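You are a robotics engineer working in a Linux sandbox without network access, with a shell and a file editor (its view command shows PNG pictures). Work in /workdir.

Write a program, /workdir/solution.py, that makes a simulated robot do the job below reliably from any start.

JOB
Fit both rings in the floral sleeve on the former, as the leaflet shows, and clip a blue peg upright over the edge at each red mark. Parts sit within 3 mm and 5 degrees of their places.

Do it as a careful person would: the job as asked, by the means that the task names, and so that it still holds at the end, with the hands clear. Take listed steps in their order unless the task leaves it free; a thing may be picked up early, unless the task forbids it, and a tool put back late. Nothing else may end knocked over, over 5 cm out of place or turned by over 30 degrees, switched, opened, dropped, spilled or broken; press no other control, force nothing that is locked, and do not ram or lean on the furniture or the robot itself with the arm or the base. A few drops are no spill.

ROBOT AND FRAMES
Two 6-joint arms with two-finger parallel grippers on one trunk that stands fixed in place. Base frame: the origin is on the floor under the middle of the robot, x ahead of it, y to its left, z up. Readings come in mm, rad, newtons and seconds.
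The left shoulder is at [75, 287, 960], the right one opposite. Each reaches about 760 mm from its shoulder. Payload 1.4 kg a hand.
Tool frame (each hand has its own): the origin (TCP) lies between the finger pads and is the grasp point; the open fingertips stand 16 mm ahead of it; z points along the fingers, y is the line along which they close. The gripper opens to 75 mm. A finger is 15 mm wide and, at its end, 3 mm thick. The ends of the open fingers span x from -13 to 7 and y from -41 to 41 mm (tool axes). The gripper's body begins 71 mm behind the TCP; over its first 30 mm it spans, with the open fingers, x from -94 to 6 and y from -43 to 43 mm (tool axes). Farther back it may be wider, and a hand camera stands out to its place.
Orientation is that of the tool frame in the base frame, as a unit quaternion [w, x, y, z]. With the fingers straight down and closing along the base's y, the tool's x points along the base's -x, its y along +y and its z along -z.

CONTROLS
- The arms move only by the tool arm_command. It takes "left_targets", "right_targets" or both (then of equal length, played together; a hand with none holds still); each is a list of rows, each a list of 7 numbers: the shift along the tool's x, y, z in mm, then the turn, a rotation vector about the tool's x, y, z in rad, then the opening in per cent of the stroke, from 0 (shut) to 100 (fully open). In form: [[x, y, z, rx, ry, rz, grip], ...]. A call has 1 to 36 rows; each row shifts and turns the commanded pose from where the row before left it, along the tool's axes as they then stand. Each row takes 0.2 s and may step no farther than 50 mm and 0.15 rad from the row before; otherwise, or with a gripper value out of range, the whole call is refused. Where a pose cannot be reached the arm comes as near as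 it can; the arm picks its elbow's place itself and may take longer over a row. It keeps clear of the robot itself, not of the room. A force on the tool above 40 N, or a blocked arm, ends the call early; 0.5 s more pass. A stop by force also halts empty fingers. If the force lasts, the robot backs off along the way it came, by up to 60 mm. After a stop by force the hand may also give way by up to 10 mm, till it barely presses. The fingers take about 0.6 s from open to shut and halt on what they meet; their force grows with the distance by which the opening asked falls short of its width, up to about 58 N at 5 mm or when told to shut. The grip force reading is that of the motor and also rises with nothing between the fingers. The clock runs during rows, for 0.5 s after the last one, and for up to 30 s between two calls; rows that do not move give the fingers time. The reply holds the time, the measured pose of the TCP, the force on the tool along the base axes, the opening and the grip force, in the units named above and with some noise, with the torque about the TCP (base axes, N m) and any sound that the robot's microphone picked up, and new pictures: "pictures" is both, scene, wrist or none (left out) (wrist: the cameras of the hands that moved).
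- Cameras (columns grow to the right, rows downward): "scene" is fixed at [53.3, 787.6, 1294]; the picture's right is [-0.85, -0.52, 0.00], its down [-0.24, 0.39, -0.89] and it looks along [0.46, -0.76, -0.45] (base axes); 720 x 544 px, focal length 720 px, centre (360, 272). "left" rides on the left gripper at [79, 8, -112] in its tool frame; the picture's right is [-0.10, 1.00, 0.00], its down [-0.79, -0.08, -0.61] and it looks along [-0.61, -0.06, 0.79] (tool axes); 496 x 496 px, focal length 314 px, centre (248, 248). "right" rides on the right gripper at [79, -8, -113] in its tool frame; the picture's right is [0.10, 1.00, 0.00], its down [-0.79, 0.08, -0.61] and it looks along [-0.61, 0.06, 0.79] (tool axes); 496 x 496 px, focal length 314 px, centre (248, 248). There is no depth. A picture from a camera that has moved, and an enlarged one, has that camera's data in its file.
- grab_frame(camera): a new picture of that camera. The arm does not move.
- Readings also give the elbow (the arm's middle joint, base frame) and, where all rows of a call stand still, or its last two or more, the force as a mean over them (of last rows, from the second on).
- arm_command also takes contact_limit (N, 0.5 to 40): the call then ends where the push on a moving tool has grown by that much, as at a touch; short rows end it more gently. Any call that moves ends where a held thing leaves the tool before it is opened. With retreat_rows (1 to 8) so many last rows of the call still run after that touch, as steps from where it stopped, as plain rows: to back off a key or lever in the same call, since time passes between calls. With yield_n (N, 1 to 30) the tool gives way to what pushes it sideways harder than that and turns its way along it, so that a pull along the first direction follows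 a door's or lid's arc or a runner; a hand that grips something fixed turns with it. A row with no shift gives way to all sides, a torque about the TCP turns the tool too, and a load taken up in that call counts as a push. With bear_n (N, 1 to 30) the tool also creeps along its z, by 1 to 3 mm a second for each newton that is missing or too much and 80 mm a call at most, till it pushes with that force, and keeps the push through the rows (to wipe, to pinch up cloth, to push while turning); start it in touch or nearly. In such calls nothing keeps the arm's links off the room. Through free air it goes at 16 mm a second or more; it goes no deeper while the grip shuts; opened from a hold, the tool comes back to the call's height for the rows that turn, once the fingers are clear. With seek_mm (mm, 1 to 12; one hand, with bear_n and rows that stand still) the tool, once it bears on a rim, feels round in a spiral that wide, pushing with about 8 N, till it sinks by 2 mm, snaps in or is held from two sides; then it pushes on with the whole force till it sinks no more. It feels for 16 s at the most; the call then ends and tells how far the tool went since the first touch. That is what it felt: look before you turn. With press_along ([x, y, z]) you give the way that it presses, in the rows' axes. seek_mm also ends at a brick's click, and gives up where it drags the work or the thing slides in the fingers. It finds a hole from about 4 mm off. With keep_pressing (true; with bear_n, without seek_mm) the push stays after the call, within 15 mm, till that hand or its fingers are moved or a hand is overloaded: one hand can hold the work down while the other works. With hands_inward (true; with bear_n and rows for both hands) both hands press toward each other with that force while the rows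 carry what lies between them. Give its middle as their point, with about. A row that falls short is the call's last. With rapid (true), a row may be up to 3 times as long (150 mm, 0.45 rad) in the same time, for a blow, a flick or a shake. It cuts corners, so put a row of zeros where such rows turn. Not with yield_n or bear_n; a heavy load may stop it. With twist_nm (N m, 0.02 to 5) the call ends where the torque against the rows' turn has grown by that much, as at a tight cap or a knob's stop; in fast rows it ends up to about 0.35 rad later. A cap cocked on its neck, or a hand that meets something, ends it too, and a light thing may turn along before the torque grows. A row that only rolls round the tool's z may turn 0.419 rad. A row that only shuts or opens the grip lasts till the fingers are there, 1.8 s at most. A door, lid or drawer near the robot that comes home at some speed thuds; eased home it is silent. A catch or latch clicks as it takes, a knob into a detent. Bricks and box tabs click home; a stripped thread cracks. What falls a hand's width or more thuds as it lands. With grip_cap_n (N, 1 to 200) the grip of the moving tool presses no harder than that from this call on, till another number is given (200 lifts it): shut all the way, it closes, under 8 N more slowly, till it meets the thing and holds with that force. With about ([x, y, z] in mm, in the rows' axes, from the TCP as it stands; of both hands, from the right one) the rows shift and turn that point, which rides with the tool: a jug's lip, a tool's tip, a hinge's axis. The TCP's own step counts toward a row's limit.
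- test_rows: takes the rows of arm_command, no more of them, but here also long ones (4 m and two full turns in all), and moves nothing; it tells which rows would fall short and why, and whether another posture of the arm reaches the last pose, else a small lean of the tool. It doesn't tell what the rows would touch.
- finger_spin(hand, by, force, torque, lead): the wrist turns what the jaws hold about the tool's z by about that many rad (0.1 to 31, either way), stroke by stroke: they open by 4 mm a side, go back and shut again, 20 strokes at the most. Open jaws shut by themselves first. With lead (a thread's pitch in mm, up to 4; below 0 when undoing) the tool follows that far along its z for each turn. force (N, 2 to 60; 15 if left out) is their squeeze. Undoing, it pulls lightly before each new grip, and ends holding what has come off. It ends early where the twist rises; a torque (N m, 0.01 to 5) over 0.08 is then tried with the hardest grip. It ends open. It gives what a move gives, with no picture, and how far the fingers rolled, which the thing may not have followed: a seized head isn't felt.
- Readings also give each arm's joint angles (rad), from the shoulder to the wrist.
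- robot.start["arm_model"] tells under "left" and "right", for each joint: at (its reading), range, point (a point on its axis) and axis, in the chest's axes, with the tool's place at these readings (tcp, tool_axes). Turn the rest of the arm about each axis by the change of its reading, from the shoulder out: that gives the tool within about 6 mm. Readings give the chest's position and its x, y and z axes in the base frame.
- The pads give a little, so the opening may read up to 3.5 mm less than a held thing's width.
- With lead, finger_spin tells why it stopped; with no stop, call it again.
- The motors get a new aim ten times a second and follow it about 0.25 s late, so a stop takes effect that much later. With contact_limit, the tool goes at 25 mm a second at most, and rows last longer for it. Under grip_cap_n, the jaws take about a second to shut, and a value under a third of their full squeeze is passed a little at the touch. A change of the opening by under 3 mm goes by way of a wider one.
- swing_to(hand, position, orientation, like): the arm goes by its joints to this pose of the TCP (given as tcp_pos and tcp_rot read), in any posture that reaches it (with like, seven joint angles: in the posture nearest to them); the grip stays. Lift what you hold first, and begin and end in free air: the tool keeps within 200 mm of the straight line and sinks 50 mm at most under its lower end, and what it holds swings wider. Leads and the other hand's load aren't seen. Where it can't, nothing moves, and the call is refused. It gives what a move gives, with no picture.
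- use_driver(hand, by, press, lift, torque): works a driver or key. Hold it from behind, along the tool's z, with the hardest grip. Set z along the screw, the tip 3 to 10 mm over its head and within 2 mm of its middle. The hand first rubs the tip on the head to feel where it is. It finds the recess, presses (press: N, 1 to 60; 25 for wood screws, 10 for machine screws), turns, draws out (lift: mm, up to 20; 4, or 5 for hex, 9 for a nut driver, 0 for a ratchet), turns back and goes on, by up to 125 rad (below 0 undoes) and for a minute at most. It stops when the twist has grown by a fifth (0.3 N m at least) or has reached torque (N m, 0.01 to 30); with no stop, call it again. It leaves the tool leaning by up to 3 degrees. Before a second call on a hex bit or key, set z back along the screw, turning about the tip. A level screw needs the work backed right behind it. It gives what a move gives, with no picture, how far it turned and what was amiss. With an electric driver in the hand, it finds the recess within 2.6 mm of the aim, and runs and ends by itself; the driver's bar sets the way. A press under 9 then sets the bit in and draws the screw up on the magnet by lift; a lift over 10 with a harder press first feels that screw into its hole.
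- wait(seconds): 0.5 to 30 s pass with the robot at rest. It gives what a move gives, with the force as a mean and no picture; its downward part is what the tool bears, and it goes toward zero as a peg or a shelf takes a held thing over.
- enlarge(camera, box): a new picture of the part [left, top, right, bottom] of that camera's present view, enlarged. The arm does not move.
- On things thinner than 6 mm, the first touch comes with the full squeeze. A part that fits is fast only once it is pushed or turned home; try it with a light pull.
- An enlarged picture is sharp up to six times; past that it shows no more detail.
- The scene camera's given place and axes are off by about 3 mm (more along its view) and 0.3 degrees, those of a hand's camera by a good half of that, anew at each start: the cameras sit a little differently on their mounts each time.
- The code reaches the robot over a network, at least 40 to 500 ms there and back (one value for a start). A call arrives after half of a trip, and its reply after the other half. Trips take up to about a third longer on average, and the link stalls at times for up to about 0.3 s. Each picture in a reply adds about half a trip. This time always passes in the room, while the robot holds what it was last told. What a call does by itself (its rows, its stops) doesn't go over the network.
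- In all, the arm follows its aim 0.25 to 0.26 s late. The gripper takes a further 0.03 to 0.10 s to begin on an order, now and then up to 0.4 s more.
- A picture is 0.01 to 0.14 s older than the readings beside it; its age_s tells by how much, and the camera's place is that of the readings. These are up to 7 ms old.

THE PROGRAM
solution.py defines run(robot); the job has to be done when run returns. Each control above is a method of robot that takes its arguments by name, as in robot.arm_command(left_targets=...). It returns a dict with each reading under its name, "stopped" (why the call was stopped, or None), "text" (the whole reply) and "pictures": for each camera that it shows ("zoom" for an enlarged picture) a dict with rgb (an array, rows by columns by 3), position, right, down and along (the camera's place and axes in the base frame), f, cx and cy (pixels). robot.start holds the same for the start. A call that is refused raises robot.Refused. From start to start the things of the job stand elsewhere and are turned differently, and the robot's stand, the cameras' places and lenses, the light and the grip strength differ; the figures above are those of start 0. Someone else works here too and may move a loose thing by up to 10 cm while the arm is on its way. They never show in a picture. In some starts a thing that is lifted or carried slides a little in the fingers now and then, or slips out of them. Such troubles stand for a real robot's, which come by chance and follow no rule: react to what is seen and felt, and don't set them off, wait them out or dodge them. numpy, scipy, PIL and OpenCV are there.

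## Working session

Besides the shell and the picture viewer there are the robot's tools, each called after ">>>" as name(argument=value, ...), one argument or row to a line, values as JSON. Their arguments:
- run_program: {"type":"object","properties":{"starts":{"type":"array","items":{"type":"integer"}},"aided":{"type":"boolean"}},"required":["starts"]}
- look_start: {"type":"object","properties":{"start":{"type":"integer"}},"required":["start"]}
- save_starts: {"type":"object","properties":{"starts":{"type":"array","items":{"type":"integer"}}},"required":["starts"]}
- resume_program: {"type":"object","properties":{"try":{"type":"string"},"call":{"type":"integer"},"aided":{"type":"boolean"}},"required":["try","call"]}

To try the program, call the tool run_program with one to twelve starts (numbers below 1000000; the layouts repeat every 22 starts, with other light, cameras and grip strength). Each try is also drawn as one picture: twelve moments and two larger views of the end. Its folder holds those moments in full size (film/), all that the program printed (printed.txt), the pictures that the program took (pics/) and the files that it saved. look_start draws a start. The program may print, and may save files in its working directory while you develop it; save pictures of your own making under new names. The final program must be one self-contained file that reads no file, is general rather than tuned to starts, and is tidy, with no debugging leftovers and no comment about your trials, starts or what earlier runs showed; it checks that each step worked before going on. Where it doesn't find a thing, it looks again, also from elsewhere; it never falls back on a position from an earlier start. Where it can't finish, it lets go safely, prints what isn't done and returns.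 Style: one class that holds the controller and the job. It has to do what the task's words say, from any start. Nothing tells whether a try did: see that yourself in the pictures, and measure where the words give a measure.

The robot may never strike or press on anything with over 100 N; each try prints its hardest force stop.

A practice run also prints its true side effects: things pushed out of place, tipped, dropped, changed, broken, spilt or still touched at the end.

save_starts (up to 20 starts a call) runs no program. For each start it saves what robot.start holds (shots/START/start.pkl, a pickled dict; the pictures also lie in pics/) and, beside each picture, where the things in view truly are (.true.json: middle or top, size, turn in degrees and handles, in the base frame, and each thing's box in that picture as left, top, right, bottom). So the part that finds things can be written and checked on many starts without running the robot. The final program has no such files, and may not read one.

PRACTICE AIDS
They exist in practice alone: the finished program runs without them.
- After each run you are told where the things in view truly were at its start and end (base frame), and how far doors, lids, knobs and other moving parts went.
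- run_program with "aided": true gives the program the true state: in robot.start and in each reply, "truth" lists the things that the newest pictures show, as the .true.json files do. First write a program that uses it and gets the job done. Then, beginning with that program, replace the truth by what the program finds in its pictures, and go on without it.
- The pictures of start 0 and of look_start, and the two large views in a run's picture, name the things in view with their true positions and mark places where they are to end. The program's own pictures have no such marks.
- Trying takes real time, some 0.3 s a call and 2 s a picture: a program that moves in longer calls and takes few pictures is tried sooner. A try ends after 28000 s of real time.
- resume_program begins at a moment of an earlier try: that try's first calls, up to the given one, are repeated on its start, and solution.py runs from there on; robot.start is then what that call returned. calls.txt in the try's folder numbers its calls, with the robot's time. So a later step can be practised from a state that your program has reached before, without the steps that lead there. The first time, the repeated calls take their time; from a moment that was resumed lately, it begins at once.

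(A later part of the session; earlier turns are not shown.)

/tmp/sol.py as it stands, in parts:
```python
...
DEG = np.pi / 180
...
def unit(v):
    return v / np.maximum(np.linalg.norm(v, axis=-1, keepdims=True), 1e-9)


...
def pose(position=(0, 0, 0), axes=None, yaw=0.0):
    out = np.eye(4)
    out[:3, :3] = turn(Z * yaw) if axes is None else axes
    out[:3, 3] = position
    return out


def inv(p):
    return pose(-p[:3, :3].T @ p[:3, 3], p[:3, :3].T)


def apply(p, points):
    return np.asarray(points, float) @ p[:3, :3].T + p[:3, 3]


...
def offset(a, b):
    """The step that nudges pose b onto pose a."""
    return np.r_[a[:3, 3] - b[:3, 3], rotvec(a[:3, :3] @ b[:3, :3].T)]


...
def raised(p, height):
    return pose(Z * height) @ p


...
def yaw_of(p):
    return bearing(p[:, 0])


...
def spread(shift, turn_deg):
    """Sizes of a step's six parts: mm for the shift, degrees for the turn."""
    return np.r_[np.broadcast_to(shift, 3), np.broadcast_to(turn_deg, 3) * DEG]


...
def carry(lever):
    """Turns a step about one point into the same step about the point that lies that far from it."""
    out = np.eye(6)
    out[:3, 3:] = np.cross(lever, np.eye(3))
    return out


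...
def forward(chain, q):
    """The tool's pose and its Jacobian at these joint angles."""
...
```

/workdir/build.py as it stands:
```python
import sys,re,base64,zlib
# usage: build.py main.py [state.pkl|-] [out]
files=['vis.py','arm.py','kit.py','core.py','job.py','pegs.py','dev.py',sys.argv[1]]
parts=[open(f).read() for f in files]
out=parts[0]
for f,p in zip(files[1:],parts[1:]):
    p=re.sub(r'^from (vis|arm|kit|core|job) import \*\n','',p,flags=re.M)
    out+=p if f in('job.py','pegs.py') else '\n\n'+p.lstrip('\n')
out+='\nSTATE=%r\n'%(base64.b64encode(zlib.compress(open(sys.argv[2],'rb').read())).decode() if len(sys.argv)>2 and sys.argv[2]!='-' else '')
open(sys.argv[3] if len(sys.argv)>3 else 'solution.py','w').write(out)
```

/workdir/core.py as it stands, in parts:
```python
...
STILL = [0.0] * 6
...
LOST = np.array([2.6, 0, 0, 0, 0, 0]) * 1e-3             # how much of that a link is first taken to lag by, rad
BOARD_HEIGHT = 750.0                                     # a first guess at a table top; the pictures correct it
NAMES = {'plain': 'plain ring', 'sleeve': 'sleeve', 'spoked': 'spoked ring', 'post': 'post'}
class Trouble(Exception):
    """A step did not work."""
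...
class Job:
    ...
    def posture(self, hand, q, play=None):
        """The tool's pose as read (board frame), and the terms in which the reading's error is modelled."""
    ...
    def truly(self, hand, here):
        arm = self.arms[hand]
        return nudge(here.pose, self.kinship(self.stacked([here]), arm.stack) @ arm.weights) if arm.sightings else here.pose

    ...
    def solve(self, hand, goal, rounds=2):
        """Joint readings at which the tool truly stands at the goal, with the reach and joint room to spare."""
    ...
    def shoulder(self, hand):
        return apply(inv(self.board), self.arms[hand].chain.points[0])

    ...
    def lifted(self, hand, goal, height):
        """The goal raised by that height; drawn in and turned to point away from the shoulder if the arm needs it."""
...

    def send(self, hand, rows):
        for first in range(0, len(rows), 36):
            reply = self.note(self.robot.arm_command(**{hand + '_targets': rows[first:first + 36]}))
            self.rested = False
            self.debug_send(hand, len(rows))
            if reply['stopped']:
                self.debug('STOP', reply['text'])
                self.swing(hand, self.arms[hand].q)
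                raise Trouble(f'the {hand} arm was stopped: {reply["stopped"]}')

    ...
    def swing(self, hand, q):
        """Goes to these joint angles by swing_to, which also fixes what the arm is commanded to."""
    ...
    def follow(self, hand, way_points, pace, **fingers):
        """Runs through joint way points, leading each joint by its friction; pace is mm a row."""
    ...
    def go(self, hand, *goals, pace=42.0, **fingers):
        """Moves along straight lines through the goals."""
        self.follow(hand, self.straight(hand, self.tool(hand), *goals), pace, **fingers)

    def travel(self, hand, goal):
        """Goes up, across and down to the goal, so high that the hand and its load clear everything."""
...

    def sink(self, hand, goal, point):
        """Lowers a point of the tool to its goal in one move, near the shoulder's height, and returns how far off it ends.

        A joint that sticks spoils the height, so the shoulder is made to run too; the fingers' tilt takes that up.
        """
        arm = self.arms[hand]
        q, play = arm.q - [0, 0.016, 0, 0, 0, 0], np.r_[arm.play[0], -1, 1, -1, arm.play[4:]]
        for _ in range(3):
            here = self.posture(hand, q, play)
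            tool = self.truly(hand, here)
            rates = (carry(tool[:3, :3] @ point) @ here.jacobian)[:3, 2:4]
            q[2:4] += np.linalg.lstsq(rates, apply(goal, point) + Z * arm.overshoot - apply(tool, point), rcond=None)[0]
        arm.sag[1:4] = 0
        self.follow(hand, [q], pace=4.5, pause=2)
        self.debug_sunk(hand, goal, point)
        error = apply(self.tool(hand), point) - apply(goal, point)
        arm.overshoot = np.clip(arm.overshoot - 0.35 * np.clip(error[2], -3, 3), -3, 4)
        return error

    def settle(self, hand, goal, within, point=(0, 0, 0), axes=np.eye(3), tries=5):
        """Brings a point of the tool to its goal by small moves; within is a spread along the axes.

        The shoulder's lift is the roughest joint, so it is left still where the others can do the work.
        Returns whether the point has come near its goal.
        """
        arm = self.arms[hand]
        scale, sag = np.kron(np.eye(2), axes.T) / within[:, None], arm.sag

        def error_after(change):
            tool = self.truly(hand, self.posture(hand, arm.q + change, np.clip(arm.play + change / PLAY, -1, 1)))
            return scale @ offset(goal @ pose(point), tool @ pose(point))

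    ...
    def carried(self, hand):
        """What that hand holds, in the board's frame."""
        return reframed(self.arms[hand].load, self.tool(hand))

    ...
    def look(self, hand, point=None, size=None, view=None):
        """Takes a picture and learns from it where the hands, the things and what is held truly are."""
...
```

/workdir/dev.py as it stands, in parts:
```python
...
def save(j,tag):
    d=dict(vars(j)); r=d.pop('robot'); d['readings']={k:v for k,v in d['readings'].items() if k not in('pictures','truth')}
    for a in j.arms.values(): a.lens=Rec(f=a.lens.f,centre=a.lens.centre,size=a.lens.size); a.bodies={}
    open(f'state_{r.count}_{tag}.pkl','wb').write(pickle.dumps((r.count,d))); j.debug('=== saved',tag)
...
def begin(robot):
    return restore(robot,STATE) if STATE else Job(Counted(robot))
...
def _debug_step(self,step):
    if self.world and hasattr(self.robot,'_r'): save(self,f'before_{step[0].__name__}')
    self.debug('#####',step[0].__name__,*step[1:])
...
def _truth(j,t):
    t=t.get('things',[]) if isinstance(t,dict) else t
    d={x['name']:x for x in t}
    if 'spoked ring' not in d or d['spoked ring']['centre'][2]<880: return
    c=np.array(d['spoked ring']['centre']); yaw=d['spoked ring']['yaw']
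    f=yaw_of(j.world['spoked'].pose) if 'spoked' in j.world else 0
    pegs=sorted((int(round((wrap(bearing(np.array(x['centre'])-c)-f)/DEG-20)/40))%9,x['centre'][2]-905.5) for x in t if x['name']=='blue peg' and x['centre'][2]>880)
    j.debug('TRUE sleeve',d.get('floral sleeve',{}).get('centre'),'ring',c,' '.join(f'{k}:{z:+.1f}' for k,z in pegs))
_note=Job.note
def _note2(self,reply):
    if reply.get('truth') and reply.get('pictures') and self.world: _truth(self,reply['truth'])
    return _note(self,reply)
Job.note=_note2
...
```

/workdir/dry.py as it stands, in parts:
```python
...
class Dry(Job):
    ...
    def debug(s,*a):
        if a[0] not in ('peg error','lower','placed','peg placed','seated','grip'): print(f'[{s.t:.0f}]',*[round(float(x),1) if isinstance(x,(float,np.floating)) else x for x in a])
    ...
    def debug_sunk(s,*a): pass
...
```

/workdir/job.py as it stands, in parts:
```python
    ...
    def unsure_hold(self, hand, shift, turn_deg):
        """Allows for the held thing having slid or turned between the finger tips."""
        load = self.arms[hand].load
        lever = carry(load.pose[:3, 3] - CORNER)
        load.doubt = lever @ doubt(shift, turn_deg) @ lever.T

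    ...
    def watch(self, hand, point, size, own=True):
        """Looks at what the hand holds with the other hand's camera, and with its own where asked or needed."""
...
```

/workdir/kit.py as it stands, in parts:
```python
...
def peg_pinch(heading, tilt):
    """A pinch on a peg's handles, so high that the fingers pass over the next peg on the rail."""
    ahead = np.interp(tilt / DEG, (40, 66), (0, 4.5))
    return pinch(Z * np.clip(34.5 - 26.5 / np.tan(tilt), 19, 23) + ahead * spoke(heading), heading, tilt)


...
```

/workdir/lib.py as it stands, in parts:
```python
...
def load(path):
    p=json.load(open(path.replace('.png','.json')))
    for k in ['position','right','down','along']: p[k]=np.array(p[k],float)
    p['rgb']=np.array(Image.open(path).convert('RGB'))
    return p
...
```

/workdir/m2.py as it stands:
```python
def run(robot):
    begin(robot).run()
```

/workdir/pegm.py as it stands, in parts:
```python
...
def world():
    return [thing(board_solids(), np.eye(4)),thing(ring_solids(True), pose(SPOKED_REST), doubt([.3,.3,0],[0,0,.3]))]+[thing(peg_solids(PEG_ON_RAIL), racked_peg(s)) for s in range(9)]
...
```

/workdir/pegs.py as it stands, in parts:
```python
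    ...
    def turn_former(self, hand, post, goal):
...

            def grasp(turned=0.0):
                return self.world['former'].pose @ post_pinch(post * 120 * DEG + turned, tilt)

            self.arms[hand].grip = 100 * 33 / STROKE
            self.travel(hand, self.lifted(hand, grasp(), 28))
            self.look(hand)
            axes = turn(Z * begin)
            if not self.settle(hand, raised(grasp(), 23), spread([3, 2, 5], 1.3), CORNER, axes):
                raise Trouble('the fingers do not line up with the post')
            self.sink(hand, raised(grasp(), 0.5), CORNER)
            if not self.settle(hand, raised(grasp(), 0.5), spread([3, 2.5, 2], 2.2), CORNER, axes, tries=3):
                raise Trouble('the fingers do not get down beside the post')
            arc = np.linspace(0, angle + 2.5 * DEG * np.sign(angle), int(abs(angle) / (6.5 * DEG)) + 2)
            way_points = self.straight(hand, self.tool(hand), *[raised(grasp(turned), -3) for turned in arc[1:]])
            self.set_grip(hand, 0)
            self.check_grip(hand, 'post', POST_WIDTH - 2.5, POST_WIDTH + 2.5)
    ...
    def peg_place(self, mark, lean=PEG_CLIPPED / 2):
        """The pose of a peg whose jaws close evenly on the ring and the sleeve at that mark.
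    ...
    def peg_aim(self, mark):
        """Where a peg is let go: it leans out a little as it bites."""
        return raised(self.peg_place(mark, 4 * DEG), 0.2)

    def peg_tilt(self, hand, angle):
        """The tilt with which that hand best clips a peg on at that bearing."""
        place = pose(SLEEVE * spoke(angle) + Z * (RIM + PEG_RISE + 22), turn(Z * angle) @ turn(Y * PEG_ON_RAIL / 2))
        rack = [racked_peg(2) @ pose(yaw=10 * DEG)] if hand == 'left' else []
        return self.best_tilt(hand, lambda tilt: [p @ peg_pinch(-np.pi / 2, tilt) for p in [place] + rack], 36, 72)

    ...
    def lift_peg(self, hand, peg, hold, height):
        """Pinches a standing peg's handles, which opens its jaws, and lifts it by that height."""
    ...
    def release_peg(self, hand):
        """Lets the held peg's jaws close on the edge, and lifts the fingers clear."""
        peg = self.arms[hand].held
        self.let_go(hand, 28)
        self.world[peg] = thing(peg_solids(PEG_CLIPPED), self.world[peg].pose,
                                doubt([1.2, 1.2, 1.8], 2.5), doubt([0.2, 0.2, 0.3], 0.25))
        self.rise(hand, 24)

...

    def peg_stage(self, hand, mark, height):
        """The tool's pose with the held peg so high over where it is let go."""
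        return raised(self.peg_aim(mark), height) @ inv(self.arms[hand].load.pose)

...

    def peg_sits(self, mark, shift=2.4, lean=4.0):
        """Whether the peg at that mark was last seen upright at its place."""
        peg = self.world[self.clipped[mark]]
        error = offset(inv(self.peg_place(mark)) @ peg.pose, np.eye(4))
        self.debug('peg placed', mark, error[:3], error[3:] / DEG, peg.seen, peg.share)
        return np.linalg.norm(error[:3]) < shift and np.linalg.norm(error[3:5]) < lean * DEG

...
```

>>> run_program(
  starts=[1],
  aided=true,
)

```text
start 1: the program ran to its end; ended at 73 s after 61 calls; force stops 0; side effects: none; picture: runs/034_start1/film.png
truly, at the start (base frame, mm): plain ring middle [579.0, 285.0, 767.0], turned -90.0 degrees; floral sleeve middle [684.0, 130.0, 807.0], turned -90.0 degrees; spoked ring middle [679.0, -300.0, 773.0], turned -90.0 degrees; blue peg middle [512.0, -196.0, 806.0], turned 0.0 degrees; blue peg middle [512.0, -227.0, 806.0], turned 0.0 degrees; blue peg middle [512.0, -258.0, 806.0], turned 0.0 degrees; blue peg middle [512.0, -289.0, 806.0], turned 0.0 degrees; blue peg middle [512.0, -320.0, 806.0], turned 0.0 degrees; blue peg middle [512.0, -351.0, 806.0], turned 0.0 degrees; blue peg middle [512.0, -382.0, 806.0], turned 0.0 degrees; blue peg middle [512.0, -413.0, 806.0], turned 0.0 degrees; blue peg middle [512.0, -444.0, 806.0], turned 0.0 degrees; blue peg lever middle [504.0, -444.0, 803.0], turned to 9.7 degrees (shut 0.0, open 15.0); blue peg lever middle [504.0, -413.0, 803.0], turned to 9.7 degrees (shut 0.0, open 15.0); blue peg lever middle [504.0, -382.0, 803.0], turned to 9.7 degrees (shut 0.0, open 15.0); blue peg lever middle [504.0, -351.0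, 803.0], turned to 9.7 degrees (shut 0.0, open 15.0)
truly, at the end (base frame, mm): plain ring middle [579.0, 285.0, 767.0], turned -90.0 degrees; floral sleeve middle [684.0, 130.0, 807.0], turned -90.0 degrees; spoked ring middle [679.0, -300.0, 773.0], turned -90.0 degrees; blue peg middle [512.0, -196.0, 806.0], turned 0.0 degrees; blue peg middle [512.0, -227.0, 806.0], turned 0.0 degrees; blue peg middle [512.0, -258.0, 806.0], turned 0.0 degrees; blue peg middle [512.0, -289.0, 806.0], turned 0.0 degrees; blue peg middle [512.0, -320.0, 806.0], turned 0.0 degrees; blue peg middle [512.0, -351.0, 806.0], turned 0.0 degrees; blue peg middle [512.0, -382.0, 806.0], turned 0.0 degrees; blue peg middle [512.0, -413.0, 806.0], turned 0.0 degrees; blue peg middle [512.0, -444.0, 803.0], turned -86.0 degrees; blue peg lever middle [504.0, -444.0, 801.0], turned to 10.4 degrees (shut 0.0, open 15.0); blue peg lever middle [504.0, -413.0, 804.0], turned to 9.4 degrees (shut 0.0, open 15.0); blue peg lever middle [504.0, -382.0, 804.0], turned to 9.4 degrees (shut 0.0, open 15.0); blue peg lever middle [504.0, -351.0, 804.0], turned to 9.4 degrees (shut 0.0, open 15.0)
truly, parts that move: blue peg lever turns from 0 (shut) to 15 (open) degrees: 9.7 at the start, 9.7 to 15 on the way, 9.8 at the end; blue peg lever turns from 0 (shut) to 15 (open) degrees: 9.7 at the start, 9.5 to 9.7 on the way, 9.5 at the end; blue peg lever turns from 0 (shut) to 15 (open) degrees: 9.7 at the start, 9.5 to 9.7 on the way, 9.5 at the end; blue peg lever turns from 0 (shut) to 15 (open) degrees: 9.7 at the start, 9.5 to 9.7 on the way, 9.5 at the end; blue peg lever turns from 0 (shut) to 15 (open) degrees: 9.7 at the start, 9.7 to 9.7 on the way, 9.7 at the end; blue peg lever turns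 from 0 (shut) to 15 (open) degrees: 9.7 at the start, 9.7 to 9.7 on the way, 9.7 at the end; blue peg lever turns from 0 (shut) to 15 (open) degrees: 9.7 at the start, 9.7 to 9.7 on the way, 9.7 at the end; blue peg lever turns from 0 (shut) to 15 (open) degrees: 14.4 at the start, 9.9 to 15 on the way, 10.1 at the end
shut {'grip_cap_n': 200} dt 1.0 w 6.4 F 56.1 ['heard: thud']
 cap {'grip_cap_n': 12} dt 1.2 w 6.9 F 14.9 []
 more {} dt 1.2 w 6.9 F 14.7 []
 open {} dt 1.0 w 28.0 F 0.0 []
shut {'grip_cap_n': 200} dt 0.9 w 6.3 F 55.7 []
 cap {'grip_cap_n': 8} dt 0.8 w 7.4 F 11.2 []
 more {} dt 1.1 w 7.4 F 11.4 []
 open {} dt 1.0 w 27.1 F 0.0 []
shut {'grip_cap_n': 200} dt 1.0 w 6.3 F 55.7 []
 cap {'grip_cap_n': 6} dt 0.7 w 7.5 F 8.1 []
 more {} dt 1.2 w 7.5 F 8.2 []
 open {} dt 0.9 w 27.5 F 0.0 []
shut {'grip_cap_n': 200} dt 1.0 w 5.9 F 55.8 []
 cap {'grip_cap_n': 5} dt 1.2 w 7.0 F 8.5 []
 more {} dt 1.2 w 7.0 F 8.1 []
 open {} dt 1.0 w 27.6 F 0.1 []
shut {'grip_cap_n': 200} dt 0.9 w 5.7 F 55.6 []
 cap {'grip_cap_n': 4} dt 1.3 w 7.2 F 8.0 []
 more {} dt 1.1 w 7.2 F 7.8 []
 open {} dt 1.0 w 27.4 F 0.0 []
shut {'grip_cap_n': 200} dt 0.9 w 5.9 F 55.7 []
 cap {'grip_cap_n': 3} dt 0.8 w 7.3 F 7.0 []
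 more {} dt 1.2 w 7.4 F 6.9 []
 open {} dt 0.9 w 27.4 F 0.0 []
shut {'grip_cap_n': 200} dt 1.0 w 6.0 F 55.4 []
 cap {'grip_cap_n': 2} dt 1.4 w 7.7 F 6.1 []
 more {} dt 1.2 w 7.7 F 6.2 []
 open {} dt 1.0 w 27.6 F 0.1 []
shut {'grip_cap_n': 200} dt 0.9 w 5.6 F 56.3 []
 cap {'grip_cap_n': 1} dt 1.8 w 7.9 F 5.9 []
 more {} dt 1.8 w 8.0 F 5.9 []
 open {} dt 1.0 w 28.3 F 0.1 []
shut {'grip_cap_n': 200} dt 0.9 w 5.9 F 55.8 []
 to 3.1 {} dt 1.3 w 6.3 F 24.3 []
 to 6.2 {} dt 1.3 w 7.6 F 9.7 []
 to 9.3 {} dt 1.2 w 9.5 F 3.5 []
 to 12.4 {} dt 1.3 w 12.6 F 0.1 []
 to 15.5 {} dt 1.3 w 15.2 F 0.0 []
 to 18.6 {} dt 1.2 w 18.4 F 0.0 []
shut {} dt 1.0 w 6.0 F 56.3 []
 ramp3 {} dt 1.8 w 12.7 F 0.0 []
shut {} dt 1.0 w 6.2 F 55.7 []
 ramp6 {} dt 2.0 w 13.4 F 0.1 []
shut {} dt 0.9 w 5.9 F 55.9 []
 ramp12 {} dt 3.9 w 13.1 F 0.1 []
```

```bash
cd /workdir && cat > ed.py <<'EOF'
def sub(f,a,b):
    s=open(f).read(); assert s.count(a)==1,(f,a,s.count(a)); open(f,'w').write(s.replace(a,b))
def between(f,a,b,new):
    s=open(f).read(); i=s.index(a); k=s.index(b,i+1); open(f,'w').write(s[:i]+new+s[k:])
EOF
python3 - <<'EOF'
from ed import *
between('core.py','    def sink(','    def settle(','''    def hover(self, hand, goal, height):
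        """The pose at that height over the goal from which the tool sinks onto it with its shoulder running."""
        above = raised(goal, height)
        outward = unit((goal[:3, 3] - self.shoulder(hand)) * [1, 1, 0])
        low, high, farther = (self.solve(hand, place, 1)[0][1] for place in (goal, above, pose(outward) @ above))
        return pose(outward * np.clip((low + RUN_UP - high) / (farther - high), -3, 3)) @ above

    def sink(self, hand, goal, point):
        """Lowers a point of the tool from its hover to its goal in one move, and returns how far off it ends.

        A joint that sticks spoils the height, so the shoulder is always made to run too.
        """
        arm = self.arms[hand]
        q, play = arm.q - [0, RUN_UP, 0, 0, 0, 0], np.r_[arm.play[0], -1, 1, -1, arm.play[4:]]
        weight = 1 / spread([1, 1, 0.1], 1)
        for _ in range(3):
            here = self.posture(hand, q, play)
            tool = self.truly(hand, here)
            rates = (carry(tool[:3, :3] @ point) @ here.jacobian)[:, 2:4] * weight[:, None]
            q[2:4] += np.linalg.lstsq(rates, offset(goal @ pose(point), tool @ pose(point)) * weight, rcond=None)[0]
        arm.sag[1:4] = 0
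        self.follow(hand, [q], pace=4.5, pause=2)
        self.debug_sunk(hand, goal, point)
        error = apply(self.tool(hand), point) - apply(goal, point)
        arm.overshoot = np.clip(arm.overshoot - 0.35 * np.clip(error[2], -3, 3), -3, 4)
        return error

'''.replace("offset(goal @ pose(point), tool","offset(aim @ pose(point), tool").replace("        weight = 1 / spread([1, 1, 0.1], 1)\n","        aim, weight = raised(goal, arm.overshoot), 1 / spread([1, 1, 0.1], 1)\n"))
sub('core.py',"BOARD_HEIGHT = 750.0 ","RUN_UP = 0.016                                           # a turn in which the shoulder is sure to break loose, rad\nBOARD_HEIGHT = 750.0 ")
sub('core.py',"""    def send(self, hand, rows):
""","""    def send(self, hand, rows):
        arm = self.arms[hand]
""")
sub('core.py',"""                self.swing(hand, self.arms[hand].q)
""","""                arm.commanded, arm.aim = forward(arm.chain, arm.q)[0], arm.q
                self.swing(hand, arm.q)
""")
sub('pegs.py',"if not self.settle(hand, raised(grasp(), 23),","if not self.settle(hand, self.hover(hand, grasp(), 23),")
between('pegs.py','    def peg_stage(','    def peg_sits(','''    def peg_stage(self, hand, mark, height=0):
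        """The tool's pose with the held peg where it is let go, or hovering so high over that."""
        goal = self.peg_aim(mark) @ inv(self.arms[hand].load.pose)
        return self.hover(hand, goal, height) if height else goal

    def bring_peg(self, hand, mark, height=22):
        """Carries the held peg to a mark, and watches and corrects it till its open jaws stand just over the edge."""
        arm = self.arms[hand]
        jaws, within = pose(-Z * 30), spread([1.2, 1.7, 4], [1.8, 1.8, 3])
        middle = self.peg_place(mark)[:3, 3] * [0.5, 0.5, 0.9]
        self.travel(hand, self.lifted(hand, self.peg_stage(hand, mark), 34))
        self.unsure_hold(hand, 1.5, 2.0)
        self.watch(hand, middle, 200)
        self.go(hand, self.peg_stage(hand, mark, height), pace=8)
        for attempt in range(7):
            self.settle(hand, self.peg_stage(hand, mark, height), 0.8 * within, (arm.load.pose @ jaws)[:3, 3],
                        self.peg_aim(mark)[:3, :3], tries=4)
            self.watch(hand, middle, 200, own=attempt % 2 == 0)
            error = offset(inv(self.peg_stage(hand, mark, height) @ arm.load.pose) @ self.carried(hand).pose @ jaws, jaws)
            self.debug('peg error', height, error[:3], error[3:] / DEG)
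            if (np.abs(error) < within * (1 + attempt / 8)).all():
                return
        raise Trouble('a peg does not line up')

    def seat_peg(self, hand, mark, lined_up):
        """Lowers the held peg's open jaws astride the edge; where they end amiss, lifts them a little and does it anew."""
        point, axes = apply(self.arms[hand].load.pose, -Z * 8), self.peg_aim(mark)[:3, :3]
        for attempt in range(5):
            if attempt:
                self.go(hand, self.peg_stage(hand, mark, 8), pace=8)
            if attempt or not lined_up:
                self.settle(hand, self.peg_stage(hand, mark, 8), spread([2.2, 1.5, 5], [1.8, 2.5, 3.5]), point, axes, tries=2)
            error = self.sink(hand, self.peg_stage(hand, mark), point) @ axes
            if abs(error[0]) < 3 and np.hypot(*error[1:]) < 1.9 + 0.25 * attempt:
                return
        raise Trouble('a peg does not get down over the edge')

''')
sub('dev.py',"""    if reply.get('truth') and reply.get('pictures') and self.world: _truth(self,reply['truth'])
""","""    if 'heard' in reply: self.debug('HEARD',reply['heard'],' '.join(f.name for f in traceback.extract_stack()[-7:-2]))
    if reply.get('truth') and self.world: _truth(self,reply['truth'])
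""")
sub('dev.py',"""    j.debug('TRUE sleeve',d.get('floral sleeve',{}).get('centre'),'ring',c,' '.join(f'{k}:{z:+.1f}' for k,z in pegs))
""","""    line=f"TRUE sleeve {d.get('floral sleeve',{}).get('centre')} ring {c} "+' '.join(f'{k}:{z:+.1f}' for k,z in pegs)
    if line!=_tl[0]: j.debug(line)
    _tl[0]=line
    if 'floral sleeve' in d: _tl[1]=d['floral sleeve']['centre'][2]
_tl=['',829]
""")
sub('dev.py',"    if self.world and hasattr(self.robot,'_r'): save(","    if SAVE and self.world and hasattr(self.robot,'_r'): save(")
sub('dev.py',"_n=[0]\n","_n=[0]; SAVE=False\n")
EOF
cat > mb.py <<'EOF'
def run(robot):
    j=begin(robot)
    method=int(np.asarray(robot.start['pictures']['left']['rgb']).astype(int).sum())%2
    widths=[(7.4,10.5,13.6),(7.4,8.4,9.4,10.4,11.4,12.4)][method]
    j.debug('METHOD',widths)
    plain=Job.let_go
    def let_go(self,hand,opening):
        if opening==28:
            arm=self.arms[hand]
            self.world[arm.held], arm.held, arm.load = self.carried(hand), None, None
            arm.grip=28/.75; self.debug('RELEASE')
            self.send(hand,[STILL+[w/.75] for w in (*widths,28)]); self.debug('RELEASED')
        else: plain(self,hand,opening)
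    Job.let_go=let_go
    j.run()
    if len(j.clipped)<9 or _tl[1]>833: return
    hand,mark='right',3; arm=j.arms[hand]
    tilt=j.peg_tilt(hand,yaw_of(j.peg_place(mark))).tilt
    try:
        for k in range(16):
            j.debug('##### EXP',k); z=_tl[1]
            peg=j.clipped[mark]; j.lift_peg(hand,peg,peg_pinch(-np.pi/2,tilt),8); del j.clipped[mark]
            j.seat_peg(hand,mark,False)
            j.clipped[mark]=peg; j.release_peg(hand)
            j.look('left',Z*105,270); j.peg_sits(mark)
            if _tl[1]>z+1: break
    except Trouble as t: print(t)
EOF
python3 build.py m2.py && (timeout 250 python3 dry.py 7 > /tmp/d7.txt & timeout 250 python3 dry.py 5 > /tmp/d5.txt; wait; grep -hE "UNREACH|ARMS|TROUBLE|Done|Not done|time|Error" /tmp/d7.txt /tmp/d5.txt | cut -c1-150 | tail -12) && python3 build.py mb.py
```

```text
Done.
time 494.69999999999965 looks 104 calls 169 cpu 7.470937227
[144] ARMS right 44 clip_peg bring_peg travel
[266] ARMS right 44 clip_peg bring_peg travel
[385] ARMS right 44 clip_peg bring_peg travel
Done.
time 488.79999999999967 looks 104 calls 166 cpu 6.553150189999999
```

```bash
cd /workdir; ls; cat mb.py; cat m2.py; cat build.py; cat tl.py
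```

```text
arm.py
base.py
build.py
core.py
couple.py
cr3.py
creep.py
creep2.py
dbg.py
dev.py
dry.py
dry1.py
e5.py
e6.py
e7.py
e8.py
e9.py
ea.py
eb.py
ed.py
em.py
ex2.py
exp1.py
exp2.py
exp3.py
exp4.py
fing.py
fing2.py
fing3.py
fing4.py
fm.pkl
fm.py
fm2.py
fr.py
gauge.py
geo.py
gp.pkl
gp1.py
gp2.py
j.py
job.py
kin.py
kit.py
leaf.py
lib.py
log.txt
m0.png
m1.png
m1.py
m2.py
m3.py
m4.py
m5.py
m6.py
m7.py
m8.py
m9.py
ma.py
mb.py
mc.py
mm.py
mont.py
montf.py
old
old2
old3
old4
old5
old6
old7
pegm.py
pegs.py
pegz.py
pics
plot.py
r9.py
reach.py
reach2.py
reach3.py
replay.py
runs
sa.py
sg1.py
sg2.py
sg3.py
sg4.py
sg5.py
sg6.py
sg7.py
sg8.py
shots
solution.py
solution_018.py
sr.py
stalk.py
start0
summ.py
sv.py
t1.py
t2.py
t3.py
t4.py
t5.py
t6.py
t7.py
tl.py
turnreach.py
vis.py
def run(robot):
    j=begin(robot)
    method=int(np.asarray(robot.start['pictures']['left']['rgb']).astype(int).sum())%2
    widths=[(7.4,10.5,13.6),(7.4,8.4,9.4,10.4,11.4,12.4)][method]
    j.debug('METHOD',widths)
    plain=Job.let_go
    def let_go(self,hand,opening):
        if opening==28:
            arm=self.arms[hand]
            self.world[arm.held], arm.held, arm.load = self.carried(hand), None, None
            arm.grip=28/.75; self.debug('RELEASE')
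            self.send(hand,[STILL+[w/.75] for w in (*widths,28)]); self.debug('RELEASED')
        else: plain(self,hand,opening)
    Job.let_go=let_go
    j.run()
    if len(j.clipped)<9 or _tl[1]>833: return
    hand,mark='right',3; arm=j.arms[hand]
    tilt=j.peg_tilt(hand,yaw_of(j.peg_place(mark))).tilt
    try:
        for k in range(16):
            j.debug('##### EXP',k); z=_tl[1]
            peg=j.clipped[mark]; j.lift_peg(hand,peg,peg_pinch(-np.pi/2,tilt),8); del j.clipped[mark]
            j.seat_peg(hand,mark,False)
            j.clipped[mark]=peg; j.release_peg(hand)
            j.look('left',Z*105,270); j.peg_sits(mark)
            if _tl[1]>z+1: break
    except Trouble as t: print(t)
def run(robot):
    begin(robot).run()
import sys,re,base64,zlib
# usage: build.py main.py [state.pkl|-] [out]
files=['vis.py','arm.py','kit.py','core.py','job.py','pegs.py','dev.py',sys.argv[1]]
parts=[open(f).read() for f in files]
out=parts[0]
for f,p in zip(files[1:],parts[1:]):
    p=re.sub(r'^from (vis|arm|kit|core|job) import \*\n','',p,flags=re.M)
    out+=p if f in('job.py','pegs.py') else '\n\n'+p.lstrip('\n')
out+='\nSTATE=%r\n'%(base64.b64encode(zlib.compress(open(sys.argv[2],'rb').read())).decode() if len(sys.argv)>2 and sys.argv[2]!='-' else '')
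open(sys.argv[3] if len(sys.argv)>3 else 'solution.py','w').write(out)
# timeline of sleeve height: prints step at which the true sleeve z changes
import sys,re
for run in sys.argv[1:]:
    print('==',run); step='';z=829;ev=[];last='';sunk=[]
    for l in open(f'runs/{run}/log.txt'):
        if '#####' in l:
            if 'EXP' in l and 'EXP' not in step: print('  END',last.strip()[:150])
            step=l.split('#####')[1].strip()[:22]; sunk=[]
        elif 'SUNK' in l: sunk.append(re.search(r'up (\[[^]]*\])',l)[1])
        elif 'TRUE sleeve [' in l:
            n=float(re.search(r'sleeve \[[^,]*,[^,]*, ([0-9.]*)',l)[1]); last=l
            if abs(n-z)>1.5: print('  JUMP',l.split(']')[0],step,z,'->',n,sunk)
            elif n!=z: ev.append(f'{n-829:+.0f}@{step.replace("clip_peg","peg").replace("turn_former","turn")[:12]}')
            z=n
    print('  ',' | '.join(ev)); 
    if 'EXP' not in step: print('  END',last.strip()[:150])
```

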